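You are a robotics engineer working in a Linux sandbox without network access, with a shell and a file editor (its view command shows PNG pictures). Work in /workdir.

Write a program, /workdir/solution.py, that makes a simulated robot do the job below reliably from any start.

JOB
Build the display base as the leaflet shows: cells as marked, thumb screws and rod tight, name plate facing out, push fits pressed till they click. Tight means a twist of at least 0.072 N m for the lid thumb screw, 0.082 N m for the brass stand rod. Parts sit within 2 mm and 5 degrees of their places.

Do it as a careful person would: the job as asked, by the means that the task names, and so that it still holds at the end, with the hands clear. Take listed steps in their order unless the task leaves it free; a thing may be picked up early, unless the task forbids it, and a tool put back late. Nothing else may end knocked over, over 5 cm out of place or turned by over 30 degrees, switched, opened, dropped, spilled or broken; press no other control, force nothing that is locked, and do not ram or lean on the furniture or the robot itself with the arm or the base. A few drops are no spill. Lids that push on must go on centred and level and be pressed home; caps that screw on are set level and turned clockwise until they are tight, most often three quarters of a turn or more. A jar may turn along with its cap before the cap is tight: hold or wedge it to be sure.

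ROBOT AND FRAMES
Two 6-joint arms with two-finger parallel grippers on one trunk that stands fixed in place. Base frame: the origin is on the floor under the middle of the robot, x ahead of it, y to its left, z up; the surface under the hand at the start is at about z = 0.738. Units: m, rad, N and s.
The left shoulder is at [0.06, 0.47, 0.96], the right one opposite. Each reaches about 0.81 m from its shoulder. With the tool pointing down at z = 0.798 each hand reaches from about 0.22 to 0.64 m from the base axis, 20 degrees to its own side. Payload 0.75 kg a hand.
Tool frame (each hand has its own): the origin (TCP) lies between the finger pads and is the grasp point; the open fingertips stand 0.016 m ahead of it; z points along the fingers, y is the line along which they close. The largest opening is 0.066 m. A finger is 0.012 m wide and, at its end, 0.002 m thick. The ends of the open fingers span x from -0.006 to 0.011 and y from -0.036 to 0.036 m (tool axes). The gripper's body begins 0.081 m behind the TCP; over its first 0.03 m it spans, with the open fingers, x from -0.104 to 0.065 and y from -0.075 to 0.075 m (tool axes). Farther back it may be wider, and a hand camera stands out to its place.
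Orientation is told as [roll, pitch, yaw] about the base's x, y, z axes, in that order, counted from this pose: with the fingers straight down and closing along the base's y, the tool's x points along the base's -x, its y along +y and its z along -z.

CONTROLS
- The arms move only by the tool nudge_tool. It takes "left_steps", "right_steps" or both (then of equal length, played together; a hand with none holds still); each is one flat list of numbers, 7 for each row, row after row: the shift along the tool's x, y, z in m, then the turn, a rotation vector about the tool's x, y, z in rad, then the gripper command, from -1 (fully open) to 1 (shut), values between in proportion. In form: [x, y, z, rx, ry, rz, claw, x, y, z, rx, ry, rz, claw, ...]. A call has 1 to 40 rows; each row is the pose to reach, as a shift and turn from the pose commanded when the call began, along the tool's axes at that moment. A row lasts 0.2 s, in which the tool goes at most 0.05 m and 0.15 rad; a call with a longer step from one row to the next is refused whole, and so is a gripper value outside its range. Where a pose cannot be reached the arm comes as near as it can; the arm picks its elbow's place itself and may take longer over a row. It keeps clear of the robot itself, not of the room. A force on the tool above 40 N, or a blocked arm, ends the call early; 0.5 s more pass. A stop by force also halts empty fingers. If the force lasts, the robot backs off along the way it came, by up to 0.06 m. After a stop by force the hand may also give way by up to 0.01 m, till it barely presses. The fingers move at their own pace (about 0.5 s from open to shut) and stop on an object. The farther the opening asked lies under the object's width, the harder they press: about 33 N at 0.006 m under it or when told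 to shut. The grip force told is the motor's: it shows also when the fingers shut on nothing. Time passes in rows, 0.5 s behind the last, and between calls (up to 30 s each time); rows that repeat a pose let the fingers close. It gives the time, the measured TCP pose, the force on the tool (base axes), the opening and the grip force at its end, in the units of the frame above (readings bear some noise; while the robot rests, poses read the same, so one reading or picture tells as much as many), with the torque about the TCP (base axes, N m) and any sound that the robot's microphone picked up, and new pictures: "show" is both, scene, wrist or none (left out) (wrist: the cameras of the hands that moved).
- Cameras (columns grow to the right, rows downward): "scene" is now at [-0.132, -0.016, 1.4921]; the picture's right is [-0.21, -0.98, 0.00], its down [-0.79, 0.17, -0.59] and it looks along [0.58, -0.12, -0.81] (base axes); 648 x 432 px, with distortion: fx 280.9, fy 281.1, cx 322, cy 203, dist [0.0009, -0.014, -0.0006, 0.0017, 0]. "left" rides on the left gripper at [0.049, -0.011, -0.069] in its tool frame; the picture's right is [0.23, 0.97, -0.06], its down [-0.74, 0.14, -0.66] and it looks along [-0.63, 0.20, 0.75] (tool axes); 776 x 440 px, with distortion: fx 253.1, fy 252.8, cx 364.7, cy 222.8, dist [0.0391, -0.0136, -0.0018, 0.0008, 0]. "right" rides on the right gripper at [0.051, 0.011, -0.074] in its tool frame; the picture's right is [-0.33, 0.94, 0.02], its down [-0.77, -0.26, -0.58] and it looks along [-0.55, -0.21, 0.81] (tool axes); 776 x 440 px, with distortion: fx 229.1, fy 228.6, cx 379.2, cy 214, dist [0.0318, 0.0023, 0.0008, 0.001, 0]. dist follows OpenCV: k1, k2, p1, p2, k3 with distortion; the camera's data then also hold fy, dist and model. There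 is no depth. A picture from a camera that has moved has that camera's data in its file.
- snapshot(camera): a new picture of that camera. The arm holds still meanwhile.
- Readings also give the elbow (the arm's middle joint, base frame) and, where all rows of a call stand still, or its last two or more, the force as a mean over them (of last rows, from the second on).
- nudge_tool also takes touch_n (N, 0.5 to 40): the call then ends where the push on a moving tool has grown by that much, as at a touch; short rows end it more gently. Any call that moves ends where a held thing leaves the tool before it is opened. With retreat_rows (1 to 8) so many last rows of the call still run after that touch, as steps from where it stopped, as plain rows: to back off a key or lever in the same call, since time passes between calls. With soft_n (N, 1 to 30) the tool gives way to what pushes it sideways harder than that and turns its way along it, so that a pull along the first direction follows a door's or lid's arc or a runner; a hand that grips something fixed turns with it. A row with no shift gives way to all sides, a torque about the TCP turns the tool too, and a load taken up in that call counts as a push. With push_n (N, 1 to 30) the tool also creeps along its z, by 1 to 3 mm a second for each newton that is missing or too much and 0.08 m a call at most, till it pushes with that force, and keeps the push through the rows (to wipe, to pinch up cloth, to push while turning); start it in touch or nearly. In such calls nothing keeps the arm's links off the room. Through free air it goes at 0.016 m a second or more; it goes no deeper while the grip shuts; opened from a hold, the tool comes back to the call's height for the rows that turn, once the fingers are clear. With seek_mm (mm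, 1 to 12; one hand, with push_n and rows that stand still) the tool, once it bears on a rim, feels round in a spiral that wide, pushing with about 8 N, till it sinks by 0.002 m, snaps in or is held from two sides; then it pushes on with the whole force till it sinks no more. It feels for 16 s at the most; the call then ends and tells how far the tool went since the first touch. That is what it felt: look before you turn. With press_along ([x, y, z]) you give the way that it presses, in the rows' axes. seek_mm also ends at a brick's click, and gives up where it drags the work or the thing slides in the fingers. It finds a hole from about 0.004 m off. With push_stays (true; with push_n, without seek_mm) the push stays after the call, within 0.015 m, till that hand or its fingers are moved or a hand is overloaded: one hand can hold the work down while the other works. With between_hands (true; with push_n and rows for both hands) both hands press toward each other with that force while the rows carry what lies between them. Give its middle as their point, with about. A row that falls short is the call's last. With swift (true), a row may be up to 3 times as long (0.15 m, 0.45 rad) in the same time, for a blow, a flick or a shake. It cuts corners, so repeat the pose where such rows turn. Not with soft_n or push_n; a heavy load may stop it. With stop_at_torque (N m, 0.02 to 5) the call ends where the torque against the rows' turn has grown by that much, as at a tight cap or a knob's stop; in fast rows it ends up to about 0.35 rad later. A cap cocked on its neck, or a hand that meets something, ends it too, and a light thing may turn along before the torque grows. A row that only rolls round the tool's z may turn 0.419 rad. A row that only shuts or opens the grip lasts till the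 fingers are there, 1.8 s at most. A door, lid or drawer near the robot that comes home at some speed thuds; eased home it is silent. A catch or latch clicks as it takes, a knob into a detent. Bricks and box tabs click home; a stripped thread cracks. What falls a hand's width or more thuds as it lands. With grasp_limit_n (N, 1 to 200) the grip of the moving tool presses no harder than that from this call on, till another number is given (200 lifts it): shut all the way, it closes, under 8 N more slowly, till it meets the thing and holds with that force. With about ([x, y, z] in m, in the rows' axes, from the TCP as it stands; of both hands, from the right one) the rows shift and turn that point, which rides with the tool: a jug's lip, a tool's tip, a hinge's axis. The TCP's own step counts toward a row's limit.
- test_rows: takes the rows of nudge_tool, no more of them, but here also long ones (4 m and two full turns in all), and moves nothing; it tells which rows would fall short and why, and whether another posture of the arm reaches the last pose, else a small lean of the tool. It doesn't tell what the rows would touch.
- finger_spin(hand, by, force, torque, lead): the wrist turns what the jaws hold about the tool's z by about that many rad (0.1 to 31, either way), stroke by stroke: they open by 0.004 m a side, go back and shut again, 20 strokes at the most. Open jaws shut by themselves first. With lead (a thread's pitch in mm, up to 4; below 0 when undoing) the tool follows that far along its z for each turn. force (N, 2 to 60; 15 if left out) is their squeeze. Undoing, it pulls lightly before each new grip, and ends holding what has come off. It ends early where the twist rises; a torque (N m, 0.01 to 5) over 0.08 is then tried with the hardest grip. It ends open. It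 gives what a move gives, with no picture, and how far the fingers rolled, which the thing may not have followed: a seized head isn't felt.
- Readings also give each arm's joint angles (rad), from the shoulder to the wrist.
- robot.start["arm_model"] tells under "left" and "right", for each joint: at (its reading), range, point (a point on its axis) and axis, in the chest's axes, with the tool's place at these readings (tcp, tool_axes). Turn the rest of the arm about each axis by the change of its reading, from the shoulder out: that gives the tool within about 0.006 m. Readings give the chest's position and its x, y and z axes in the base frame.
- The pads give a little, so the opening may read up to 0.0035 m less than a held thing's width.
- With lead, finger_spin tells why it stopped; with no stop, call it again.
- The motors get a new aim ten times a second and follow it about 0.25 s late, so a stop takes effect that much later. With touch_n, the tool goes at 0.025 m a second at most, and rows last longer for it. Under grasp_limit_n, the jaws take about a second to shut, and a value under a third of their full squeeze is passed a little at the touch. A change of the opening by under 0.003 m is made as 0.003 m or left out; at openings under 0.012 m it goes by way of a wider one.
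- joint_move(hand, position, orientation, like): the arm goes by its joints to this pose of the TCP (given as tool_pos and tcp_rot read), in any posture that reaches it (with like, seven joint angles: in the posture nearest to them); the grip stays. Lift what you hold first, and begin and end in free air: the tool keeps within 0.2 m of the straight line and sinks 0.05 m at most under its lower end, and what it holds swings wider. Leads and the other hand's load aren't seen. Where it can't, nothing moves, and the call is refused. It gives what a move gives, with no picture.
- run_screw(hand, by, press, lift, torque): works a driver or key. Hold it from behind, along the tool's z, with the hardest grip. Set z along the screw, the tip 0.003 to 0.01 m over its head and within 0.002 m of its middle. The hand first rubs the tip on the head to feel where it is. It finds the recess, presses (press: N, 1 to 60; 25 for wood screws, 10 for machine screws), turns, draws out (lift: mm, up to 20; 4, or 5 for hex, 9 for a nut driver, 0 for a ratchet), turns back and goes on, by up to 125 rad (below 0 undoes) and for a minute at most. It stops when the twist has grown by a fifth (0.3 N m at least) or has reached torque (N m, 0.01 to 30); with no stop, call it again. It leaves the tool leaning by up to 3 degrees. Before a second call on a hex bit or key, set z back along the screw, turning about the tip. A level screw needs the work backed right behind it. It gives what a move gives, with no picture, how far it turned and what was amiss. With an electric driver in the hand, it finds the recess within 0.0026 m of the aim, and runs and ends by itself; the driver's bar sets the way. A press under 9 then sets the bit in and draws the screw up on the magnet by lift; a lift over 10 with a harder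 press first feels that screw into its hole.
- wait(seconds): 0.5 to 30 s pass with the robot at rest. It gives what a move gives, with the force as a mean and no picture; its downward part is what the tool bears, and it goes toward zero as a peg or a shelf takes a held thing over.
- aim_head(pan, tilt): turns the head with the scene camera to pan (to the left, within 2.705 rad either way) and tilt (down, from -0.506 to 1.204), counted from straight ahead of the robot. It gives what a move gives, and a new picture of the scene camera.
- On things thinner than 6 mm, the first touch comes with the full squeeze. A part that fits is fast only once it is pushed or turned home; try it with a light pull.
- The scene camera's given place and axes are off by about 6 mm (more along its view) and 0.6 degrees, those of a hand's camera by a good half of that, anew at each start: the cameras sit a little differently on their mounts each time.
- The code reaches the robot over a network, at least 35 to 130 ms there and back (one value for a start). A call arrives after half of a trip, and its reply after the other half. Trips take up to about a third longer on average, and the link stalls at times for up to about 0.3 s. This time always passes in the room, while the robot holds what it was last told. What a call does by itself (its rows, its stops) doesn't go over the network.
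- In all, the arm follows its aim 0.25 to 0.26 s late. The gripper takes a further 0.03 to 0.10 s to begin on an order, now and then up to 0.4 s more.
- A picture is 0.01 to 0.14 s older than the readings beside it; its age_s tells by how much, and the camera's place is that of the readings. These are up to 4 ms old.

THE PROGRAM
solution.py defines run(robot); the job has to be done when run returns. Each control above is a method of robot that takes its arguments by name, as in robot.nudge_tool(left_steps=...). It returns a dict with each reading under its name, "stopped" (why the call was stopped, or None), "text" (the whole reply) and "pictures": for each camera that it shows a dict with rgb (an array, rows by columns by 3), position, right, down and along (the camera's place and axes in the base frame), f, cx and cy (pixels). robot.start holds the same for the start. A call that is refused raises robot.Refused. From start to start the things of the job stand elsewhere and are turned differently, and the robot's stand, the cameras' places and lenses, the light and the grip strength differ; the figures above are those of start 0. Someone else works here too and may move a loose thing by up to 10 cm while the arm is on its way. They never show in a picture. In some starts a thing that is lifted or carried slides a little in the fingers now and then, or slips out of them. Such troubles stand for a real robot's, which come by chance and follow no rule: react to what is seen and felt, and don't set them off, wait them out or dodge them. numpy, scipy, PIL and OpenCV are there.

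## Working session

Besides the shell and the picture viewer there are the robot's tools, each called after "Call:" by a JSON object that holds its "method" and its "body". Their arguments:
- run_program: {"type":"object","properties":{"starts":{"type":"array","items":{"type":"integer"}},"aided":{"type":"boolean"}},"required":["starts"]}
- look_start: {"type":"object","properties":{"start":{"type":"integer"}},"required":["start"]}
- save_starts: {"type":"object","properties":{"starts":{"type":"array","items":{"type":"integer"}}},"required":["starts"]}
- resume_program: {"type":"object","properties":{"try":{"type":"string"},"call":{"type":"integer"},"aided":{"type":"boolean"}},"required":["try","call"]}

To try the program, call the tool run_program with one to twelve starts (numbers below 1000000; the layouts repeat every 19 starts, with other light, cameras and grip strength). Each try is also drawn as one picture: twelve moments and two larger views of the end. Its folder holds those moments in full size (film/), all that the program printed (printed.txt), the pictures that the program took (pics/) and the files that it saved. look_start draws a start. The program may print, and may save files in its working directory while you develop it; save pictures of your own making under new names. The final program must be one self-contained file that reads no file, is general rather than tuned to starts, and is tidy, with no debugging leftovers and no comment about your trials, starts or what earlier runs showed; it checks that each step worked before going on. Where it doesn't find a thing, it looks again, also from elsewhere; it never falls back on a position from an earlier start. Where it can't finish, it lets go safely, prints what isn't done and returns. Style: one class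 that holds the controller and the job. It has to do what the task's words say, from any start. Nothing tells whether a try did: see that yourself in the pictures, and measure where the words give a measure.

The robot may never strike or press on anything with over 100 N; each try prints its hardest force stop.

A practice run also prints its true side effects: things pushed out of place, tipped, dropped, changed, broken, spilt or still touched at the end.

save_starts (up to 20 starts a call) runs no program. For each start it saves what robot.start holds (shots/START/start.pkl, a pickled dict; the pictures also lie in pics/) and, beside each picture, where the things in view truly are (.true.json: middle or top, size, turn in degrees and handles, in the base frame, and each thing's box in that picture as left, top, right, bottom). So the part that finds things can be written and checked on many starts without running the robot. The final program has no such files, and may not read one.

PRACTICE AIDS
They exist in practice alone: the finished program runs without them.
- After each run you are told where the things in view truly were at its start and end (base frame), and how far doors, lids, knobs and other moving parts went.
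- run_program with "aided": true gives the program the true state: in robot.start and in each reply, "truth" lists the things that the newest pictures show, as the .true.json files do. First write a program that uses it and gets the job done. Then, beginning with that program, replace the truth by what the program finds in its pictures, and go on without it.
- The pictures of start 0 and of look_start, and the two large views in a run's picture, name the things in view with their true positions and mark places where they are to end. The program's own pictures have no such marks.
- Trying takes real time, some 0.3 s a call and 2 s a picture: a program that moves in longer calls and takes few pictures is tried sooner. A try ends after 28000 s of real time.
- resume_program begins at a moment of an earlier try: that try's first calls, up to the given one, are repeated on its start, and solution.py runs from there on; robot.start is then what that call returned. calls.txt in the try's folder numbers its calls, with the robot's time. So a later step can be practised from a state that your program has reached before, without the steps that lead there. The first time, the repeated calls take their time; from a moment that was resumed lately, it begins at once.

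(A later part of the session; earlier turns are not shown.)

```bash
cd /workdir && cat src/o_plan.py src/p_handle.py
```

```text
    # ------------------------------------------------------------ choosing grasps

    def grasps(self, grips):
        """All ways to take a part by some of GRIPS, each with the tool's turn in the part's frame."""
        return [Record(R=rz(angle * DEG) @ ry(pitch * DEG) @ POINTING_DOWN, point=np.array(point) * self.scale * MM,
                       width=width * self.scale * MM, depths=np.array(depths) * MM, pitch=pitch, cost=0.1 * rank + 2 * (max(depths) < 0))
                for rank, (point, angles, width, depths) in enumerate(grips)
                for angle in angles for pitch in np.arange(-135, 136, 7.5)]

    def grasp_pose(self, grasp, P, depth):
        """The pose of the tool that grips a part lying at P."""
        return P @ pose(grasp.R, grasp.point) @ pose(p=depth * UP - TIP)

    def strain(self, q, T):
        """How awkward a posture is."""
        tilt = math.acos(np.clip(-T[2, 2], -1, 1))
        return (tilt ** 2 + 0.3 * tilt + 3 * max(0.75 - q[2], 0) + 12 * max(0.63 - q[2], 0) + 3 * max(0.5 - q[4], 0)
                + 2 * max(abs(q[5]) - 2.7, 0) + 0.02 * abs(q[5]))

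    def station(self, part, P, final=False):
        """How each arm can hold a part at P, as {(hand, grasp): [(cost, part pose)]}, leaving obstacles for later."""
        fold, ways = SYMMETRY[part.kind], {}
        poses = [P @ pose(rz(2 * math.pi * k / fold)) for k in range(fold)]
        grasps = self.grasps(GRIPS[part.kind] + ([] if final else SPARE_GRIPS.get(part.kind, [])))
        low, high, blind = BLIND_PITCHES.get(part.kind, (0, 0, 0))
        for (number, grasp), S in itertools.product(enumerate(grasps), poses):
            _, slant, rise = S[2, :3] @ grasp.R
            if rise < 0.05 and abs(slant) < 0.55:
                T = self.grasp_pose(grasp, S, grasp.depths[0])
                for arm in self.arms.values():
                    q = self.joints(arm, T)
                    if q is not None and q[2] > 0.5 and abs(q[5]) < 2.95:
                        cost = (self.strain(q, T) + 4 * slant ** 2) * (1 if final else 0.6)
                        ways.setdefault((arm.hand, number), []).append((cost + final * blind * (low < grasp.pitch < high), S))
        tippy = [(other.model, other.pose) for other in self.loose("plate") + self.loose("rod")
                 if other is not part and abs(other.pose[2, 2]) > 0.7]
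        return Record(grasps=grasps, margin=(2.5 if final else 4) * MM, obstacles=self.scenery(part) + self.furniture, tippy=tippy,
                      ways={key: sorted(way, key=lambda option: option[0]) for key, way in ways.items()}, checked={})

    def clear_way(self, station, key, grasp, depth):
        """The cheapest way of a station for one arm and grasp in which the hand has room: (cost, part pose, opening) or None."""
        if (key, depth) not in station.checked:
            arm, best = self.arms[key[0]], None
            for (cost, S), (margin, extra) in itertools.product(station.ways[key], ((station.margin, 0), (1.75 * MM, 0.6))):
                T, opening = self.grasp_pose(grasp, S, depth), max(grasp.width + 2 * margin, 0 if extra else 13 * MM)
                room = 0 if best and cost + extra >= best[0] else self.room(T, opening, station.obstacles, grasp.width)
                if room > 0.3 * MM:
                    berth = min(gap_between(hand_at(shifted(T, rise * UP), opening), station.tippy, 7 * MM) for rise in (0, 0.012))
                    cost += extra + 0.35 * max(2 - room / MM, 0) + 0.05 * (7 - berth / MM) ** 2
                    if (not best or cost < best[0]) and self.line(arm, T, shifted(T, 0.055 * UP)):
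                        best = (cost, S, opening)
            station.checked[key, depth] = best
        return station.checked[key, depth]

    def room(self, T, width, obstacles, shut=None):
        """The gap left round the hand at T, as it shuts to a width and on its way up; its body needs more than its fingers."""
        gap = 3 * MM
        for rise, opening in ((0, width), (0.012, width), (0.035, width), *([(0, shut)] if shut else [])):
            *fingers, body = hand_at(shifted(T, rise * UP), opening)
            gap = min(gap_between([body], obstacles, gap + 4 * MM) - 4 * MM, gap_between(fingers, obstacles, gap))
            if gap < 0:
                break
        return gap

    def link(self, part, start, end):
        """The best single grasp that takes a part from one station to another, or None."""
        grasps, own, best = start.grasps, [(part.model, np.eye(4))], None
        keys = sorted((start.ways[key][0][0] + end.ways[key][0][0] + grasps[key[1]].cost, key)
                      for key in start.ways if key in end.ways)
        for least, key in keys:
            grasp = grasps[key[1]]
            for rank, depth in enumerate(grasp.depths):
                if best and least + 0.15 * rank + 0.05 >= best.cost:
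                    break
                *fingers, body = hand_at(self.grasp_pose(grasp, np.eye(4), depth), grasp.width + 8 * MM)
                if gap_between(fingers, own, MM) < 0.6 * MM or gap_between([body], own, 5 * MM) < 4 * MM:
                    continue
                pick = self.clear_way(start, key, grasp, depth)
                place = pick and self.clear_way(end, key, grasp, depth)
                if place and (not best or pick[0] + place[0] + grasp.cost + 0.15 * rank < best.cost):
                    best = Record(cost=pick[0] + place[0] + grasp.cost + 0.15 * rank, arm=self.arms[key[0]], grasp=grasp,
                                  depth=depth, start=pick[1], end=place[1], opening=pick[2], release=place[2])
        return best

    def free_spots(self, part):
        """Places on the mat with room to put a part down, those within easy reach of both arms first."""
        shoulders = np.array([apply(inv(self.kit), SHOULDER[hand])[:2] for hand in HANDS])
        size = norm(part.model.high - part.model.low) / 2
        x, y = np.meshgrid(np.arange(-0.36, 0.37, 0.015), np.arange(-0.135, 0.1, 0.015))
        spots = np.c_[x.ravel(), y.ravel(), np.full(x.size, MM)]
        room = np.minimum(0.4 * self.scale - abs(spots[:, 0]), 0.15 * self.scale - abs(spots[:, 1] + 0.02)) + 0.01
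        spots = apply(self.mat.pose, spots)
        for model, T in self.scenery(part):
            points = apply(T, model.frame)
            points = points[points[:, 2] > MM, :2][::2]
            room = np.minimum(room, norm(spots[:, None, :2] - points).min(1, initial=1))
        cost = norm(spots[:, None, :2] - shoulders).max(1) + 4 * np.maximum(size + 0.03 - room, 0)
        chosen = []
        for spot in spots[np.argsort(cost)][room[np.argsort(cost)] > size + 0.005]:
            if len(chosen) < 5 and all(norm(spot - other) > 0.06 for other in chosen):
                chosen.append(spot * (1, 1, 0))
        return chosen

    def route(self, part, goal):
        """The next carry toward a goal: straight there, or else to a spot from which one or two more carries will do."""
        start, end = self.station(part, part.pose), self.station(part, goal, final=True)
        routes, stops = [[self.link(part, start, end)]], []

        def cost(links):
            return sum(link.cost for link in links) + (0.7 + part.relays) * (len(links) - 1) if all(links) else math.inf

        for face, spot in itertools.product(RESTS[part.kind], self.free_spots(part)):
            if min(map(cost, routes)) < (math.inf if stops else 1.7):
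                break
            for rest in rest_poses(part.kind, part.model, face, 8):
                stop = self.station(part, shifted(rest, spot))
                stop.there = self.link(part, start, stop)
                stops.append(stop)
                routes.append([stop.there, stop.there and self.link(part, stop, end)])
        for first, second in itertools.product(sorted(stops, key=lambda stop: cost([stop.there])), stops):
            if first.there and not any(map(all, routes)) and (last := self.link(part, second, end)):
                routes.append([first.there, self.link(part, first, second), last])
        best = min(routes, key=cost)
        if all(best):
            best[0].cost, best[0].final = cost(best), len(best) == 1
            return best[0]
        return None
    # ------------------------------------------------------------ picking up and putting down

    def open_to(self, arm, width):
        """Sets the opening that the fingers take with the next move."""
        arm.claw = float(np.clip(1 - 2 * width / OPENING, -1, 1))

    def grip(self, arm, width):
        self.open_to(arm, width)
        self.send(arm, [arm.aim] * 2)

    def lift(self, arm, height):
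        """Draws the hand up, as straight as the arm allows."""
        T = self.tool(arm)
        path = self.raised(arm, T, T[2, 3] + height) or [arm.q - (0, 2 * height, 0, 0, 0, 0)]
        self.follow(arm, self.eased(arm, [arm.q, *path], 0.02), free=False)

    def recognise(self, view, part):
        """Updates a loose part's pose from a picture taken close to it, also if it has rolled or been moved a little way."""
        things, middle, doubt, finds = self.scenery(part), apply(part.pose, part.model.middle), spread((4, 4, 0.7), (2, 2, 8)), []
        expect(view, things)
        tips = np.outer((-20 * DEG, 20 * DEG), unit(np.cross(UP, part.pose[:3, 2]))) if part.kind == "screw" else ()
        if part.kind in ("cap", "lamp") and abs(part.pose[2, 2]) < 0.5:
            tips = [math.pi * UP]
        close = [fit([view], [(part.model, part.pose)], things, middle, rough * doubt, 3, False, swell_of(part.model))
                 for rough in (0.3, 0.15)]
        trials = [self.refit([view], part, doubt, None, tips), *((result.move @ part.pose, result.share) for result in close)]
        for rank, (T, share) in enumerate(trials):
            score = merit([view], part.kind, part.model, things, T, share)
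            moved = norm(apply(T, part.model.frame) - apply(part.pose, part.model.frame)).mean() > 3 * MM
            score = score - 0.06 if moved else max(score, 2 * share - 1)
            finds.append(Record(score=score - 0.03 * rank, pose=T, read=part.read))
        if max(find.score for find in finds) < 0.8:
            finds += [Record(score=find.score - 0.12, pose=find.pose, read=part.kind != "plate")
                      for find in find_parts([view], part.kind, part.model, things, 1)]
        best = max(finds, key=lambda find: find.score)
        if best.score < 0.6:
            raise Setback(f"the {part.kind} is not where it was")
        part.pose, part.read = best.pose, best.read

    def pick(self, part, plan):
        """Takes a part up as planned; gives False where a close look shows that it needs another plan."""
        arm, grasp = self.call_up(plan.arm), plan.grasp
        part.pose = plan.start
        self.open_to(arm, grasp.width + 0.025)
        self.travel(arm, shifted(self.grasp_pose(grasp, part.pose, plan.depth), 0.045 * UP))
        view = self.observe(arm, needs_box=False)
        self.recognise(view, part)
        T = self.grasp_pose(grasp, part.pose, plan.depth)
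        rooms = [self.room(shifted(T, rise * MM * UP), plan.opening, self.scenery(part), grasp.width) for rise in range(3)]
        T = shifted(T, np.argmax(np.minimum(rooms, MM) - 0.3 * MM * np.arange(3)) * MM * UP)
        if (max(rooms) < -MM or not self.line(arm, self.tool(arm), T)
                or norm(step_between(plan.start, part.pose)[3:]) > 14 * DEG or not part.read):
            return False
        self.open_to(arm, plan.opening)
        self.settle(arm, shifted(T, 0.018 * UP), TIP, MM, 3)
        self.settle(arm, T, TIP, 0.8 * MM, 2)
        part.pose, share = self.refit([self.look(arm), view], part, spread((2, 2, 0.7), (2, 2, 4)))
        if share < 0.45:
            raise Setback(f"the {part.kind} is not where it was")
        if plan.depth < 0:
            self.slide(arm, T @ pose(p=4.5 * MM * UP), 0.002, free=False)
        self.grip(arm, 0)
        if abs(arm.width - grasp.width + MM) > 2.5 * MM or arm.width < 0.5 * MM:
            raise Setback(f"the fingers missed the {part.kind}")
        held = inv(self.tool(arm)) @ part.pose
        squared = turn_onto(held[:3, :3] @ grasp.R[:, 1], np.array([0, 1.0, 0])) @ held[:3, :3]
        part.in_hand = pose(squared, apply(held, grasp.point) * (1, 0, 1)) @ pose(p=-grasp.point)
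        arm.load, part.plan, part.origin = part, plan, part.pose
        self.lift(arm, 0.045)
        self.check_hold(arm, self.look(arm), 1.5)
        return True

    def check_hold(self, arm, view, play=0.6):
        """Sees how the load sits in the fingers; it slides up or down and turns between the pads more easily than else."""
        part = arm.load
        if arm.width < max(part.plan.grasp.width - 6 * MM, 0.5 * MM):
            raise Setback(f"the {part.kind} has slipped")
        part.pose = view.tool @ part.in_hand
        doubt = np.c_[spread((play, 0.4, play / 2), (1.5, 5, 1.5), view.tool), np.r_[2 * MM * UP, 0, 0, 0]]
        swings = np.outer(np.array([-16, -8, 8, 16]) * DEG, view.tool[:3, 1]) if part.kind != "plate" else ()
        T, share = self.refit([view], part, doubt, part.plan.grasp.point, swings)
        if share < 0.7:
            wide = self.refit([view], part, spread((4, 0.4, 4), (2, 15, 2), view.tool), part.plan.grasp.point)
            T, share = wide if wide[1] > share + 0.08 else (T, share)
        if share < 0.4:
            raise Setback(f"the {part.kind} has shifted in the fingers")
        before, after = (project(view, apply(P, part.model.frame)) for P in (part.pose, T))
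        if norm(after - before)[at_pixels(view.valid, before)].mean() > 0.4:
            part.pose, part.in_hand = T, inv(view.tool) @ T

    def release(self, arm):
        part = arm.load
        self.grip(arm, part.plan.release)
        part.pose, arm.load = self.tool(arm) @ part.in_hand, None
        self.lift(arm, 0.035)

    def put_down(self, arm, P):
        """Sets the load down in the pose P."""
        part = arm.load
        self.travel(arm, shifted(P, 0.04 * UP) @ inv(part.in_hand))
        self.attempt(self.check_hold, arm, self.observe(arm))
        self.settle(arm, shifted(P, 0.025 * UP) @ inv(part.in_hand), TIP, MM, 2)
        self.slide(arm, shifted(P, -1.5 * MM * UP) @ inv(part.in_hand), 0.005, free=False)
        self.press(arm, [1, 0])
        self.release(arm)

    def put_back(self, arm):
        """Sets the load down where it came from, or else on any face and free spot that suit the hold."""
        part, options = arm.load, []
        if part.kind == "rod" and part.origin[2, 2] > 0.7:
            part.plan.step, part.plan.final, part.plan.twin = ROD_IN_STAND, False, np.eye(4)
            return self.insert(arm)
        obstacles = self.scenery() + self.furniture
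        places = [(0.0 if norm(part.origin[:2, 3] - self.box.pose[:2, 3]) > 0.11 else 5.0, part.origin)]
        for spot, (rank, face) in itertools.product(self.free_spots(part), enumerate(RESTS[part.kind])):
            places += [(1.0 + rank, shifted(rest, spot)) for rest in rest_poses(part.kind, part.model, face, 8)]
        for (cost, P), k in itertools.product(places, range(SYMMETRY[part.kind])):
            P = P @ pose(rz(2 * math.pi * k / SYMMETRY[part.kind]))
            T = P @ inv(part.in_hand)
            q = self.joints(arm, shifted(T, 0.04 * UP)) if T[2, 2] < 0 else None
            if q is not None:
                overlap = max(-self.room(T, part.plan.release, obstacles), 0)
                options.append((cost + self.strain(q, T) + overlap / MM, len(options), shifted(P, overlap * UP)))
        if not options:
            raise Setback(f"there is nowhere to put the {part.kind} down")
        return self.put_down(arm, min(options)[2])
```

```bash
cd /workdir && cat src/q_seat.py src/r_screw.py
```

```text
    # ------------------------------------------------------------ fitting parts

    def goal(self, step):
        """The pose in which a step's part has to end."""
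        support = next(thing for thing in (self.mat, self.box, *self.parts) if thing.kind == step.support)
        return support.pose @ pose(step.place, step.place[:3, 3] * self.scale * MM)

    def over(self, part, height, aside=(0, 0, 0), lean=(0, 0, 0)):
        """The pose of the tool that holds a part so high over its place, shifted aside and leaning."""
        P = self.goal(part.plan.step) @ part.plan.twin
        return stepped(P, np.r_[height * UP + aside, lean]) @ inv(part.in_hand)

    def offset(self, arm):
        """Where the load is, seen from its place."""
        part = arm.load
        return (self.tool(arm) @ part.in_hand - self.goal(part.plan.step))[:3, 3]

    def height(self, arm):
        return self.offset(arm)[2]

    def proud(self, part):
        """How far above its place a part stands that was let go in its seat."""
        return (part.pose - self.goal(part.step))[2, 3]

    def level_in_seat(self, part, P, slack):
        """Whether no corner of a part at P is left on the rim of its seat; for a push fit, its click tells that."""
        home = self.goal(part.plan.step) @ part.plan.twin
        rise = (apply(P, part.model.frame) - apply(home, part.model.frame))[:, 2].max()
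        return part.kind in PRESSES or rise < FITS[part.kind].inside + slack

    def entered(self, arm):
        """Whether the load has found its way into its seat."""
        part, offset = arm.load, self.offset(arm)
        return part.fast or (norm(offset[:2]) < 8 * MM and offset[2] < FITS[part.kind].inside
                             and self.level_in_seat(part, self.tool(arm) @ part.in_hand, 1.5 * MM))

    def lower(self, arm, height, aside=(0, 0, 0)):
        """Feels the way down from a height in short steps, till the load rests on something."""
        while height > -2 * MM and self.line(arm, self.tool(arm), T := self.over(arm.load, height - 4.5 * MM, aside)):
            self.slide(arm, T, 0.002, free=False)
            if self.height(arm) > height - 2 * MM:
                return
            height = self.height(arm)

    def rub(self, arm, poses, push):
        """Drags the load over what it rests on, through some poses of the tool and under a push (N)."""
        tip = arm.load.in_hand[:3, 3]
        drags = unit(np.diff([apply(T, tip) * (1, 1, 0) for T in poses + poses[-1:]], axis=0))
        path = itertools.accumulate((self.joints(arm, T) for T in poses), lambda last, q: last if q is None else q)
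        self.bear(arm, list(path), push * (0.25 * drags - UP), tip)

    def wiggle(self, arm, radius, push):
        """Rubs the load round its place in a spiral, out and in again, so that it drops into its seat."""
        part, height, count = arm.load, self.height(arm), np.arange(38)
        sizes = radius * np.interp(count, (0, 28, 37), (0, 1, 0))
        asides = sizes[:, None] * np.c_[np.cos(0.7 * count), np.sin(0.7 * count), 0 * count]
        angles = 5 * sizes * np.sin(0.45 * count) * (SYMMETRY[part.kind] < ROUND)
        self.rub(arm, [self.over(part, height, aside, angle * UP) for aside, angle in zip(asides, angles)], push)
        if self.height(arm) < height - 1.5 * MM:
            self.lower(arm, self.height(arm))

    def drag_in(self, arm, attempt):
        """Sets the load down leaning, drags its lower edge into the opening and stands it up there."""
        part, drag, obstacles = arm.load, DRAGS[arm.load.kind], self.scenery() + self.furniture
        level, ramp = drag.level * self.scale, np.linspace(0, 1, 17)

        def leaning(way, ahead, height, sideways=0.0, share=1.0):
            across = np.cross(UP, way)
            return self.over(part, height, ahead * way + sideways * across, share * drag.lean * across)

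        def shortfall(way):
            T = leaning(way, 0, level - 3 * MM)
            reached = self.line(arm, leaning(way, 2 * drag.start, level + 5 * MM), T)
            return max(-self.room(T, arm.width, obstacles), *((0.6 - q[2]) * 0.01 for q in reached), 0) if reached else math.inf

        ways = drag.ways @ (self.tool(arm) @ part.in_hand)[:3, :2].T
        ways = np.roll(ways, -attempt, 0) if part.kind in THREADS else ways[np.argsort(ways[:, 2])]
        way = min(unit(ways * (1, 1, 0)), key=shortfall)
        self.settle(arm, leaning(way, drag.start, level + 2.5 * MM), part.in_hand[:3, 3], 0.4 * MM, 3)
        self.slide(arm, leaning(way, drag.start, level - 1.5 * MM), 0.002, free=False)
        for first, last, righting in ((drag.start, drag.end, 0), (drag.end, drag.end / 2, 1)):
            height = self.height(arm)
            self.rub(arm, [leaning(way, first + k * (last - first), height, 1.5 * MM * math.sin(4 * math.pi * k), 1 - k * righting)
                           for k in ramp], 2)
        self.lower(arm, self.height(arm))

    def thread_in(self, arm, attempt):
        """Brings a threaded load into its hole, down to where the thread begins."""
        fit = FITS[arm.load.kind]
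        self.drag_in(arm, attempt)
        if 0.7 * fit.inside < self.height(arm) < fit.rim + (3 if attempt > 1 else -2) * MM:
            self.wiggle(arm, 2 * MM, 2)
        self.press(arm, [2, 1])

    def press_home(self, arm, part, T, most, rock=0.0):
        """Presses harder and harder, up to a force (N), till a part clicks; as it gives, the tool follows straight down to T.

        A share of the force may rock the part to and fro, so that it does not jam askew."""
        force, left, ramp = 3, (self.tool(arm) - T)[2, 3], np.linspace(0, 1, 17 if rock else 3)
        sways = np.outer(np.sin(4 * math.pi * ramp), rock * unit(np.cross(UP, T[:3, 1])))
        while not part.fast and force < most and left > 0:
            path = [self.joints(arm, shifted(T, (left - 1.5 * MM * k) * UP + 7 * MM * sway)) for k, sway in zip(ramp, sways)]
            self.bear(arm, path, np.minimum(force + 3 * ramp, most)[:, None] * (sways - UP))
            before, left = left, (self.tool(arm) - T)[2, 3]
            force += 3 if left > before - MM else 1
        self.press(arm, [force / 2, 2, 1])

    def push_in(self, arm, attempt):
        """Lowers the load straight onto its seat, helps it off the rim and presses it."""
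        part = arm.load
        fit, aside = FITS[part.kind], (0, 1.5, -1.5, 3, -3)[attempt] * MM * np.cross(UP, self.tool(arm)[:3, 1])
        self.settle(arm, self.over(part, fit.rim + 3 * MM, aside), part.in_hand[:3, 3], 0.4 * MM, 3)
        self.lower(arm, fit.rim, aside)
        for radius in (2 * MM, 3.5 * MM):
            if part.fast or not fit.inside < self.height(arm) < fit.rim + 3 * MM:
                break
            if part.kind in DRAGS and self.height(arm) < DRAGS[part.kind].level + 2 * MM:
                self.check_hold(arm, self.observe(arm))
                self.drag_in(arm, attempt)
            else:
                self.wiggle(arm, radius, 4)
        self.press_home(arm, part, self.over(part, -3 * MM), fit.force if self.height(arm) < fit.inside + 4 * MM else 0)

    def face_seat(self, arm):
        """Of the turns in which the load fits its seat, takes the one that best suits the hold as it has come out."""
        part, obstacles, options = arm.load, self.scenery() + self.furniture, []
        fit, planned = FITS[part.kind], part.plan.twin
        for k in range(SYMMETRY[part.kind]):
            part.plan.twin = planned @ pose(rz(2 * math.pi * k / SYMMETRY[part.kind]))
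            T = self.over(part, 0)
            ends = [self.joints(arm, shifted(T, height * UP)) for height in (0, fit.rim + 0.035)]
            if all(q is not None for q in ends):
                cost = max(self.strain(q, T) for q in ends) + 4 * T[2, 1] ** 2 + 0.15 * bool(k)
                options.append((cost + 0.2 * (3 - self.room(T, part.plan.release, obstacles) / MM) ** 2, k, part.plan.twin))
        part.plan.twin = min(options)[2] if options else planned

    def insert(self, arm):
        """Brings the load into its seat and lets go."""
        part = arm.load
        fit, enter = FITS[part.kind], self.thread_in if part.kind in THREADS else self.push_in
        self.face_seat(arm)
        self.travel(arm, self.over(part, fit.rim + 0.03))
        self.check_hold(arm, self.observe(arm))
        self.settle(arm, self.over(part, fit.rim + 6 * MM), part.in_hand[:3, 3], 2 * MM, 2)
        for attempt in range(5):
            self.check_hold(arm, self.observe(arm))
            if self.room(self.over(part, fit.inside - 2 * MM), arm.width, self.scenery()) < -1.5 * MM:
                raise Setback(f"the {part.kind} sits badly in the fingers")
            enter(arm, attempt)
            if not part.fast:
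                self.check_hold(arm, self.observe(arm))
            if self.entered(arm):
                part.step = part.plan.step if part.plan.final else None
                return self.release(arm)
            self.lift(arm, max(fit.rim - self.height(arm), 0) + 6 * MM)
        raise Setback(f"the {part.kind} does not find its seat")

    def inspect(self, part):
        """Pictures of a part in its seat; the thin plate has to be seen closely, from the front and from above."""
        seat = self.goal(part.step)
        point = apply(seat, part.model.middle)
        arm = self.nearest_arm(point)
        if part.kind == "plate":
            return self.look_round(arm, [point], 0.14, unit(seat[:3, 1] - UP)) + self.look_round(arm, [point], 0.14)
        return self.look_round(arm, [point] * 2, 0.19)

    def seated(self, views, part):
        """Whether pictures show a part in the seat where it was let go; they also tell how deep."""
        goal, fit = self.goal(part.step) @ part.plan.twin, FITS[part.kind]
        part.pose, lean = shifted(goal, fit.inside / 3 * UP), {"screw": 7, "plate": 7, "lamp": 4}.get(part.kind, 2)
        part.pose, share = self.refit(views, part, spread((0.6, 0.6, 1 + fit.inside / MM / 3), (lean, lean, 1)), np.zeros(3))
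        miss = step_between(goal, part.pose)
        for view in views:
            expect(view, self.scenery(part))
        upright = part.kind != "plate" or norm(miss[3:5]) < 4 * DEG
        return (share > 0.5 and norm(miss[:2]) < 2.5 * MM and miss[2] < fit.inside + MM and upright
                and self.level_in_seat(part, part.pose, 2.5 * MM) and colour_match(views, part.model, part.pose) > -0.4)

    def poke(self, part):
        """Presses a part home with the fingertips; the board takes the push through its cap once that is on."""
        top = next((other for other in self.parts if (part.kind, other.kind) == ("board", "cap") and other.step), part)
        options, obstacles = [], self.scenery(top) + self.furniture
        fold, crown = SYMMETRY[top.kind], np.array(PRESSES[top.kind][0][0]) * top.model.unit * UP

        def home():
            return self.goal(top.step) @ top.plan.twin

        def above(height):
            return shifted(home(), apply(top.pose, crown) - apply(home(), crown) + height * UP)

        for grasp, k, arm in itertools.product(self.grasps(PRESSES[top.kind]), range(fold), self.arms.values()):
            hold = self.grasp_pose(grasp, pose(rz(2 * math.pi * k / fold)), 0)
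            T = home() @ hold
            on_top = apply(T, TIP)[2] > home()[2, 3]
            q = self.joints(arm, above(0.025) @ hold) if T[2, 2] < -0.6 and abs(T[2, 1]) < 0.15 and on_top else None
            if q is not None and q[2] > 0.55:
                corner = np.array([np.clip(-40 * T[2, 0], -4.5, 4.5), 0, 0]) * MM
                cost = 3 * self.strain(q, T) + (T[2, 2] > -0.999) + 0.1 * norm(q - arm.q) + 0.5 * arm.parked
                options.append((cost, len(options), arm, hold @ pose(p=-corner), grasp.width))
        for _, _, arm, hold, width in sorted(options):
            if self.room(above(0) @ hold, width, obstacles) > 0:
                break
        else:
            raise Setback(f"no hand can press the {part.kind}")
        self.open_to(self.call_up(arm), 0.04)
        self.travel(arm, above(0.022) @ hold)
        self.observe(arm)
        self.open_to(arm, width)
        self.settle(arm, above(6 * MM) @ hold, TIP, 0.7 * MM, 3)
        self.slide(arm, above(-2 * MM) @ hold, 0.003, free=False)
        self.press_home(arm, part, shifted(home() @ hold, -6 * MM * UP), 28, 0.2 * (part.kind in ("lamp", "cap")))
        self.open_to(arm, width + 5 * MM)
        self.lift(arm, 0.03)
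        if not part.fast:
            raise Setback(f"the {part.kind} does not click")

    # ------------------------------------------------------------ screwing

    def swing(self, part):
        """The arm that turns an upright part farthest in one hold, and the tool's poses about its axis, clockwise."""
        heights, width = THREADS[part.kind].heights, THREADS[part.kind].width
        obstacles, best = self.scenery(part) + self.furniture, (3, None, None)
        axis = pose(p=self.goal(part.step)[:3, 3])
        for tilt, height, arm in itertools.product((0, -12, -22, 22, -30, 30, -36, -42, 42, -50), heights, self.arms.values()):
            hold = pose(ry(tilt * DEG) @ POINTING_DOWN, height * part.model.unit * UP) @ pose(p=4.5 * MM * UP - TIP)
            if best[0] > 60 or gap_between([(HAND_BODY, hold)], [(part.model, pose(p=7 * MM * UP))], 0.01) < 8 * MM:
                continue
            poses = [pose(rz(-yaw * DEG)) @ hold for yaw in range(0, 360, 5)]
            joints = [self.joints(arm, axis @ T) for T in poses]
            free = [q is not None and q[2] > 0.65 and q[4] > 0.4 and abs(q[5]) < 2.95
                    and self.line(arm, axis @ T, shifted(axis @ T, 0.03 * UP))
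                    and self.room(shifted(axis @ T, 2 * MM * UP), (width + 14) * MM, obstacles) > 1.5 * MM
                    for q, T in zip(joints, poses)]
            arc = []
            for k in range(-len(poses), len(poses)):
                smooth = free[k] and arc and abs(joints[k] - joints[k - 1]).max() < 0.25
                arc = [*arc, poses[k]] if smooth else [poses[k]] if free[k] else []
                if len(arc) * (1 - abs(tilt) / 150) > best[0]:
                    best = (len(arc) * (1 - abs(tilt) / 150), arm, arc)
        if not best[1]:
            raise Setback(f"no hand can turn the {part.kind}")
        return best[1:]

    def tight(self, part):
        """Whether a threaded part is down, and the hardest grip has lately slipped on it or brought it no lower."""
        turns, torques, heights = np.reshape(part.twists[::-1], (-1, 3)).T
        lately = np.cumsum(turns) < 3.5
        if len(turns) >= 5 and torques[:5].mean() > 0.1:
            return heights[0] < 4.5 * MM
        stalled = not lately.all() and heights[lately][-1] - heights[0] < 0.8 * MM
        return stalled and heights[0] < (4.5 if torques[lately].mean() > 0.065 else 2.2) * MM

    def tighten(self, part):
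        """Turns a threaded part, stroke by stroke, till it is tight."""
        thread, earlier = THREADS[part.kind], len(part.twists)
        arm, arc = self.swing(part)

        def holds():
            return pose(p=self.goal(part.step)[:3, 3] + np.clip(self.proud(part) - 2 * MM, 0, 4 * MM) * UP) @ arc

        self.open_to(self.call_up(arm), (thread.width + 22) * MM)
        self.travel(arm, holds()[0] @ pose(p=-0.025 * UP))
        self.observe(arm)
        self.open_to(arm, (thread.width + 14) * MM)
        while not self.tight(part):
            if sum(turns for turns, _, _ in part.twists[earlier:]) > thread.turns:
                raise Setback(f"the {part.kind} does not get tight")
            self.settle(arm, holds()[0], TIP, 1.2 * MM, 2)
            part.pose = shifted(self.goal(part.step), self.proud(part) * UP)
            part.pose, _ = self.refit([self.observe(arm)], part, spread((0.3, 0.3, 2), (0.7, 0.7, 0)), np.zeros(3))
            if norm(apply(self.tool(arm), TIP) - apply(holds()[0], TIP)) > 2 * MM:
                self.slide(arm, holds()[0])
            self.stroke(arm, part, holds())
        self.slide(arm, self.tool(arm) @ pose(p=-0.025 * UP), free=False)
        self.open_to(arm, 0.05)
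        self.lift(arm, 0.03)

    def stroke(self, arm, part, holds):
        """Grips a part, turns it through some poses of the tool, lets go and turns back.

        The stroke is cut short where the twist rises, since fingers that slip for long roll off."""
        width, upright = THREADS[part.kind].width, holds[0][2, 2] < -0.999
        path, speed = [q for q in (self.joints(arm, T) for T in holds) if q is not None], 0.09 if upright else 0.04
        self.grip(arm, 0)
        if abs(arm.width - width * part.model.unit + MM) > 2.5 * MM or len(path) < 5:
            raise Setback(f"the fingers missed the {part.kind}")
        rows, done = [path[0]] + self.eased(arm, path, speed)[:-4], []
        for stretch in np.array_split(rows, max(round(len(path) / 24), 1)):
            push = 2.5 if len(part.twists) > 2 and self.proud(part) < 5 * MM else 5
            torque, done = self.twist(arm, list(stretch), push, upright), [*stretch[::-1], *done]
            part.twists.append((len(stretch) / len(rows) * (len(path) - 3) / 72, torque, self.proud(part)))
            if torque > 0.08 or norm((self.tool(arm) - self.tool(arm, done[0]))[:2, 3]) > 3.5 * MM:
                break
        self.press(arm, [1, 0])
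        self.open_to(arm, (width + 14) * MM)
        back = done + np.outer(np.linspace(1, 0, len(done)), (arm.q - done[0]) * (upright, upright, upright, 0, 0, 0))
        self.follow(arm, [arm.q] * 3 + ([] if self.tight(part) else self.eased(arm, [arm.q, *back], speed)), swift=upright)

    def twist(self, arm, path, push, swift):
        """Turns what the fingers hold along a path, pushing it down; gives the torque at the end, as reckoned in two ways."""
        self.bear(arm, path, [-push * UP] * len(path), swift=swift)
        return (arm.wrench[3:] @ arm.read[:3, 2] + STIFFNESS[5] * (arm.q - arm.aim)[5]) / 2 / arm.read[2, 2]
```

```bash
cd /workdir && cat src/s_job.py; cat dev/devrun.py; cat solution.py
```

```text
    # ------------------------------------------------------------ the job

    def loose(self, kind):
        return [part for part in self.parts if part.kind == kind and not part.step]

    def nearest_arm(self, point):
        return min(self.arms.values(), key=lambda arm: norm(apply(self.kit, point) - SHOULDER[arm.hand]) + 0.04 * arm.parked)

    def seek(self, kind, point=None):
        """Looks for a missing part: round the point where it was last, then all over the table."""
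        rounds = [[np.array([side * x, y, 0]) * MM for x, y in SURVEY_SPOTS] for side in (1, -1)]
        if point is not None:
            rounds = [[point * (1, 1, 0)] * 3, *sorted(rounds, key=lambda points: norm(np.mean(points, 0) - point))]
        for points in rounds:
            if sum(part.kind == kind for part in self.parts) < COUNTS[kind]:
                self.search(self.look_round(self.nearest_arm(np.mean(points, 0)), points, 0.22))

    def fetch(self, step):
        """Takes up a part for a step in a grasp that suits its place; on the way it may be put down and taken anew."""
        for _ in range(8):
            if not self.loose(step.kind):
                self.seek(step.kind)
            for self.in_work in self.loose(step.kind):
                if not self.in_work.read:
                    self.read_plate(self.in_work)
            plans = [(plan.cost, number, plan, part) for number, part in enumerate(self.loose(step.kind))
                     if (plan := self.route(part, self.goal(step)))]
            if not plans:
                raise Setback(f"no {step.kind} is found that a hand can take")
            _, _, plan, self.in_work = min(plans)
            plan.step, plan.twin = step, inv(self.goal(step)) @ plan.end
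            if step.kind == "lid" and plan.final:
                self.preview(plan)
            if self.pick(self.in_work, plan):
                if plan.final:
                    return plan.arm
                self.put_down(plan.arm, plan.end)
                self.in_work.relays += 1
                self.in_work.read = step.kind != "plate"
        raise Setback(f"no grasp takes the {step.kind} to its place")

    def preview(self, plan):
        """Looks at the box in the posture of a plan's end, before the load hides it."""
        self.call_up(plan.arm).claw = -1.0
        self.travel(plan.arm, shifted(self.grasp_pose(plan.grasp, plan.end, plan.depth), 0.045 * UP))
        self.observe(plan.arm)

    def place(self, step):
        """Puts a part into its seat, and sees that it has stayed there unless it clicked."""
        arm = self.fetch(step)
        part = arm.load
        self.insert(arm)
        part.pose = self.goal(step) @ part.plan.twin
        if not part.fast:
            self.grip(arm, 0.05)
            if not self.seated(self.inspect(part) if part.kind == "plate" else [self.observe(arm)], part):
                raise Setback(f"the {part.kind} does not sit in its place")

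    def fasten(self, part):
        self.in_work = part
        if part.kind in PRESSES:
            self.poke(part)
        elif part.kind in THREADS:
            self.tighten(part)
        part.fast = True

    def undone(self):
        """What is left to do, in order, as (step, part in its seat or None); both screws go in before one is tightened."""
        seats = [(step, next((part for part in self.parts if part.step is step), None)) for step in self.steps]
        kinds = [step.kind for step in self.steps]
        return sorted((seat for seat in seats if not (seat[1] and seat[1].fast)),
                      key=lambda seat: (kinds.index(seat[0].kind), bool(seat[1]) and seat[0].kind == "screw"))

    def free_hands(self):
        """Lets go of whatever is held, where it is safe, and draws the hands up."""
        for arm in self.arms.values():
            part = arm.load
            if part and part.plan.final and self.entered(arm):
                part.step = part.plan.step
            if part and not part.step and arm.width > MM:
                self.lift(arm, 0.035)
                self.put_back(arm)
            elif not arm.parked:
                self.press(arm, [0])
                self.grip(arm, arm.width + 6 * MM)
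                if part:
                    part.pose, arm.load = self.tool(arm) @ part.in_hand, None
                self.lift(arm, 0.04)

    def recover(self, stubborn):
        """Frees the hands and looks anew at the part in work; one that stubbornly won't click will be taken out again."""
        self.free_hands()
        part = self.in_work
        if not part or part.fast:
            return
        if not part.step or (stubborn and part.kind in PRESSES) or not self.seated(self.inspect(part), part):
            self.forget(part)
            self.seek(part.kind, apply(part.pose, part.model.middle))

    def build(self):
        """Works through the leaflet; after a setback the step is taken up again from what the cameras then show."""
        setbacks, upset = {}, False
        while self.undone():
            key = id(self.undone()[0][0])
            try:
                if upset:
                    self.recover(stubborn=setbacks.get(key, 0) % 4 == 3)
                upset = False
                for step, part in self.undone()[:1]:
                    self.fasten(part) if part else self.place(step)
            except (Setback, self.robot.Refused) as setback:
                self.say(setback)
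                setbacks[key], upset = setbacks.get(key, 0) + 1, True
                if setbacks[key] > PATIENCE:
                    return
            for step, part in itertools.product(self.steps, self.parts):
                if part.step is step and part.fast:
                    part.pose = self.goal(step)

    def take_stock(self):
        views = self.survey()
        self.search(views)
        self.read_marks(views)

    def withdraw(self):
        """Takes the hands away; what one still holds is first set down right where it is."""
        for arm in self.arms.values():
            if arm.load:
                T = self.tool(arm)
                self.slide(arm, shifted(T, -self.clearance(arm, T, 0.2) * UP), 0.005, free=False)
                self.release(arm)
            self.park(arm)

    def attempt(self, stage, *arguments):
        try:
            stage(*arguments)
        except (Setback, self.robot.Refused) as setback:
            self.say(setback)
            return False
        return True

    def run(self):
        if self.attempt(self.take_stock):
            self.build()
        if self.undone():
            self.attempt(self.free_hands)
        if not self.attempt(self.withdraw) and self.attempt(self.free_hands):
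            self.attempt(self.withdraw)
        left = [step.kind + (" (not fast)" if part else "") for step, part in self.undone()]
        print("Not done: " + ", ".join(left) if left else "The display base is built.")

    def say(self, setback):
        print(f"Setback: {setback}")


def run(robot):
    cv2.setNumThreads(1)
    Builder(robot).run()
from hooks import *
m=module(os.path.abspath('built.py'));globals().update({k:v for k,v in vars(m).items() if k[0]!='_'})
U=np.array([1e3,1e3,1e3,57.3,57.3,57.3]);np.set_printoptions(precision=1)
sys.path.insert(0,'/workdir');from mont import mont
CROPS=[];T0=time.time()
def slim(views): return [Record(**{**{k:x for k,x in vars(v).items() if k not in('grid','depth','stuff','marks')},'rgb':v.rgb.round().astype(np.uint8),'log':None,'arm':v.arm.hand}) for v in views]
def crop(v,c,half,things=(),others=(),size=300,gamma=1,label=''):
    u=project(v,c);h=half*v.f[0]/apply(inv(v.pose),c)[2];k=size/(2*h);R=-np.eye(2)
    A=np.c_[k*R,size/2-k*R@u]
    im=cv2.warpAffine(v.rgb[...,::-1].astype(np.float32),A,(size,size),flags=cv2.INTER_CUBIC)
    im=(255*(im.clip(0,255)/255)**gamma).astype(np.uint8)
    for th,col in zip((things,others),((0,255,0),(255,255,0))):
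      if th:
        for p in visible_edges(v,th,others if th is things else things,max(1.2,8/k)).pixel@A[:,:2].T+A[:,2]: cv2.circle(im,tuple(int(round(x*8)) for x in p),4,col,-1,cv2.LINE_AA,3)
    cv2.putText(im,label,(3,13),0,.45,(0,255,255),1)
    return im
def dump(im,name):
    os.makedirs('crops',exist_ok=True);cv2.imwrite(f'crops/{len(CROPS):03d}_{name}.jpg',im);CROPS.append(name)
NAME={'lid':'base lid','plate':'name plate','cell':'battery cell','board':'dimmer board','flasher':'flasher module','screw':'lid thumb screw','cap':'dimmer cap','lamp':'uplight lamp','rod':'brass stand rod','mount':'hull mount'}
class Dev(Builder):
    def L(s,*a): log(f'[{s.robot.n}]',*[round(float(x),2) if isinstance(x,float) else x for x in a])
    def twist(s,arm,*a):
        r=super().twist(arm,*a);p=s.in_work;s.L('NOTE',float((p.pose-s.goal(p.step))[2,3]*1e3),'%.3f'%r,'tip z %.1f'%(apply(s.tool(arm),TIP)[2]*1e3),s.tr(p));return r
    def recognise(s,view,part):
        P=part.pose;M=pose(p=part.model.middle);super().recognise(view,part);d=step_between(P@M,part.pose@M)*U
        if norm(d[:3])>3: s.L('MOVED',part.kind,d)
    def tr(s,part):
        T=[t for t in getattr(s.robot,'seen',[]) if 'centre' in t];box=[t for t in T if t['name']=='display base box'];T=[t for t in T if t['name']==NAME[part.kind]]
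        if not(T and box): return ''
        box=box[0];t=min(T,key=lambda t:norm(np.array(t['centre'])-apply(s.kit@part.pose,part.model.middle)));K=pose(rz(box['yaw']*DEG),(*box['centre'][:2],box['foot_top_z'][0]))
        return f"TRUE {apply(inv(K),t['centre'])*1e3} yaw {t['yaw']} tilt {t['tilt']} box {box['centre'][:2]} {box['yaw']}"
    def st(s,n,arm):
        p=arm.load
        if p and p.plan.final: s.L('>>',n,step_between(s.goal(p.plan.step)@p.plan.twin,s.tool(arm)@p.in_hand)*U,'w %.1f'%(arm.width*1e3),'F',arm.wrench[:3],'FAST'*p.fast)
        else: s.L('>>',n,apply(s.tool(arm),TIP)*1e3,'w %.1f'%(arm.width*1e3),'F',arm.wrench[:3])
    def follow(s,arm,path,**kw):
        q0=arm.q
        try: super().follow(arm,path,**kw)
        finally:
            with open('joints.pkl','ab') as f: pickle.dump(dict(n=s.robot.n,hand=arm.hand,q0=q0,before=[q0,*path][-2],goal=path[-1],q=arm.q,aim=arm.aim,rows=len(path),free=kw.get('free',True),astray=arm.astray,load=arm.load and arm.load.kind,wrench=arm.wrench),f)
            s.L('follow',arm.hand[0],len(path),'to',s.tool(arm)[:3,3]*1e3,'miss',step_between(s.tool(arm,path[-1]),s.tool(arm))*U,'F',arm.wrench[:3])
    def bear(s,arm,path,forces,*a,**kw):
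        try: super().bear(arm,path,forces,*a,**kw)
        finally: s.st(sys._getframe(1).f_code.co_name+' %.0f'%-np.array(forces)[-1][2],arm)
    def lower(s,arm,*a): s.st('above',arm);super().lower(arm,*a);s.st('lowered',arm)
    def grip(s,arm,w): super().grip(arm,w);s.L('grip %.1f -> %.1f'%(w*1e3,arm.width*1e3),s.robot.last[arm.hand+'_grip_force'])
    def pick(s,part,plan):
        s.L('PICK',part.kind,plan.arm.hand,'cost',float(plan.cost),plan.final,plan.grasp.point*1e3,float(plan.depth*1e3),'tilt',[round(math.asin(s.grasp_pose(plan.grasp,S,0)[2,0])/DEG) for S in (plan.start,plan.end)],'at',part.pose[:3,3]*1e3);r=super().pick(part,plan);r or s.L('REPLAN');return r
    def insert(s,arm): save(s);super().insert(arm)
    def seated(s,views,part):
        r=super().seated(views,part);G=s.goal(part.step);s.L('SEATED',r,step_between(G,part.pose)[:3]*1e3,'tilt %.1f'%(math.acos(min(1,G[:3,2]@part.pose[:3,2]))/DEG),s.tr(part));return r
    def say(s,e): s.L('SETBACK',e,'<'.join(f.name for f in traceback.extract_tb(e.__traceback__)[::-1] if 'built' in f.filename))
    def poke(s,part): s.L('POKE',part.kind);return super().poke(part)
    def swing(s,part):
        save(s);a,arc=super().swing(part);s.L('SWING',a.hand,len(arc)*5,'tilt',round(math.asin(arc[0][2,0])/DEG),'z',round(arc[0][2,3]*1e3));return a,arc
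    def place(s,step):
        s.L('=====',[x is step for x in s.steps].index(True),step.kind,'t %.0f'%(time.time()-T0),'sim %.0f'%s.robot.last['clock']);save(s);super().place(step)
    def search(s,views):
        if not views: return
        n=len(s.parts);pickle.dump(slim(views),open(f'views_{s.robot.n}.pkl','wb'));save(s,f's{s.robot.n}');super().search(views);s.L('SEARCH',len(views),[(p.kind,*(apply(p.pose,p.model.middle)*1e3).round().astype(int).tolist()) for p in s.parts[n:]])
    def look(s,arm):
        v=super().look(arm);os.makedirs('v',exist_ok=True);cv2.imwrite(f'v/{s.robot.n:04d}.jpg',v.rgb[...,::-1].round().astype(np.uint8),[1,97,cv2.IMWRITE_JPEG_SAMPLING_FACTOR,cv2.IMWRITE_JPEG_SAMPLING_FACTOR_444])
        pickle.dump(dict(view={**vars(v),'rgb':None,'log':None,'valid':np.packbits(v.valid),'arm':arm.hand,'cover':None},scale=s.scale,things=[(t.kind,v.tool@t.in_hand if t is arm.load else t.pose,t is arm.load,bool(getattr(t,'step',0))) for t in (s.mat,s.box,*s.parts)]),open(f'v/{s.robot.n:04d}.pkl','wb'));return v
    def calibrate(s,arm,view):
        A=s.tool(arm);g=super().calibrate(arm,view);s.L('calib',g,step_between(A,s.tool(arm))*U,'scale %.4f'%s.scale);return g
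    def refit(s,views,thing,*a):
        T,share=super().refit(views,thing,*a);M=pose(p=thing.model.middle);d=step_between(thing.pose@M,T@M);held=thing is views[0].arm.load
        if held: R=views[0].tool[:3,:3].T;d=np.r_[R@d[:3],R@d[3:]]
        s.L('held' if held else 'fit',thing.kind,'%.2f'%share,s._res.count,d*U,'crop',len(CROPS))
        dump(crop(views[0],(T@M)[:3,3],max(.028,.6*norm(thing.model.high-thing.model.low)),[(thing.model,T)],s.scenery(thing),340,.8,f'{len(CROPS)} [{s.robot.n}] {thing.kind} {share:.2f}'),thing.kind)
        return T,share
    def track(s,view,group,*a):
        P=group[0].pose;A=view.tool;r=super().track(view,group,*a);s.L('observe',group[0].kind,'%.2f'%r.share,r.count,(step_between(P,group[0].pose)*U)[[0,1,5]],(step_between(A,view.tool)*U)[2:5]);return r
    def find_again(s,*a): P=s.box.pose;r=super().find_again(*a);s.L('AGAIN',r,(step_between(P,s.box.pose)*U)[[0,1,5]]);return r
    def entered(s,arm):
        r=super().entered(arm);p=arm.load;s.L('ENTERED',r,step_between(s.goal(p.plan.step)@p.plan.twin,s.tool(arm)@p.in_hand)*U,s.tr(p));return r
    def match(s,*a): s._res=super().match(*a);return s._res
    def listen(s,reply):
        x=[l for l in reply.get('text','').splitlines() if l[:5] not in ('left_','left ','right','chest','clock','head ','taken','stops') and 'pic' not in l.lower()]
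        if x and hasattr(s,'kit'): s.L('TEXT',' | '.join(x)[:300])
        return super().listen(reply)
    def read_marks(s,views):
        super().read_marks(views);s.L('MARKS',[round(x.place[0,2]) for x in s.steps[:3]])
    def lettering(s,*a):
        r=super().lettering(*a);s.L('LETTERS',a[-1],'%.3f %.3f'%tuple(r));return r
    def send(s,arm,*a,**k):
        try: super().send(arm,*a,**k)
        finally:
            with open('sends.pkl','ab') as f: pickle.dump(dict(n=s.robot.n,hand=arm.hand,q=arm.q,aim=arm.aim,wrench=arm.wrench,astray=arm.astray,by=[sys._getframe(i).f_code.co_name for i in (1,3)]),f)
    def read_plate(s,plate): super().read_plate(plate);s.L('PLATE text faces',-plate.pose[:3,1],'up',plate.pose[:3,2])
    def route(s,part,goal):
        t=time.process_time();r=super().route(part,goal)
        if not r or time.process_time()-t>5: s.L('ROUTE',part.kind,bool(r),'cpu %.0f'%(time.process_time()-t))
        if not r: save(s,f'r{s.robot.n}')
        return r
def resume(robot,run,n):
    global T0;T0=time.time()
    b=restore(Dev,robot,f'/workdir/runs/{run}/state_{n}.pkl',int(str(n).lstrip('rs')))
    bp,mp=b.box.pose,b.mat.pose;b.set_scale(b.scale);b.box.pose,b.mat.pose=bp,mp
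    for old in b.steps:
        new=min((x for x in STEPS if x.kind==old.kind),key=lambda x:norm(x.place[:2,3]-old.place[:2,3]));old.place=new.place
    for p in b.parts: p.model=solid(PART_SHAPES[p.kind],b.scale);p.relays=getattr(p,"relays",0);p.twists=getattr(p,"twists",[])
    return b
START=int(os.getcwd().split('start')[-1]) if 'start' in os.getcwd() else 0
def go(b,f=None,skip=(),patience=3,limit=5400):
    m.PATIENCE=patience;failed=[]
    try:
        if not b.parts: b.take_stock()
        b.steps=[x for x in b.steps if x.kind not in skip]
        if f: f()
        while not f and b.undone() and time.time()-T0<limit:
            try: b.build()
            except Exception: log(traceback.format_exc()[-900:]);failed.append('CRASH')
            if b.undone():
                x,p=b.undone()[0];failed.append(x.kind);b.L('GIVE UP',x.kind);b.free_hands()
                if p: p.fast=True
                else: b.steps=[y for y in b.steps if y is not x and y.support!=x.kind and not (x.kind=='lid' and y.kind in('cap','mount'))]
        if not f: b.withdraw()
    except Exception: log(traceback.format_exc()[-900:]);failed.append('CRASH')
    save(b);print('calls',b.robot.n,'real %.0f'%(time.time()-T0),'wall %.0f'%b.robot.wall,'cpu %.0f'%time.process_time(),'failed',failed,'undone',[x.kind for x,_ in b.undone()],'setbacks',open('log.txt').read().count('SETBACK'))
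import sys; sys.path.insert(0,'/workdir/dev')
from devrun import *
class Inj(Dev):
    doubts=2;rods=1
    def seated(s,views,part):
        r=super().seated(views,part)
        if part.kind=='plate' and s.doubts>0: s.doubts-=1;return False
        return r
    def insert(s,arm):
        if arm.load.kind=='rod' and s.rods>0: s.rods-=1;raise Setback('injected')
        super().insert(arm)
def run(robot): go(Inj(Proxy(robot)),patience=5,limit=3000,skip=('cell','board','flasher','screw','lamp','cap'))
```

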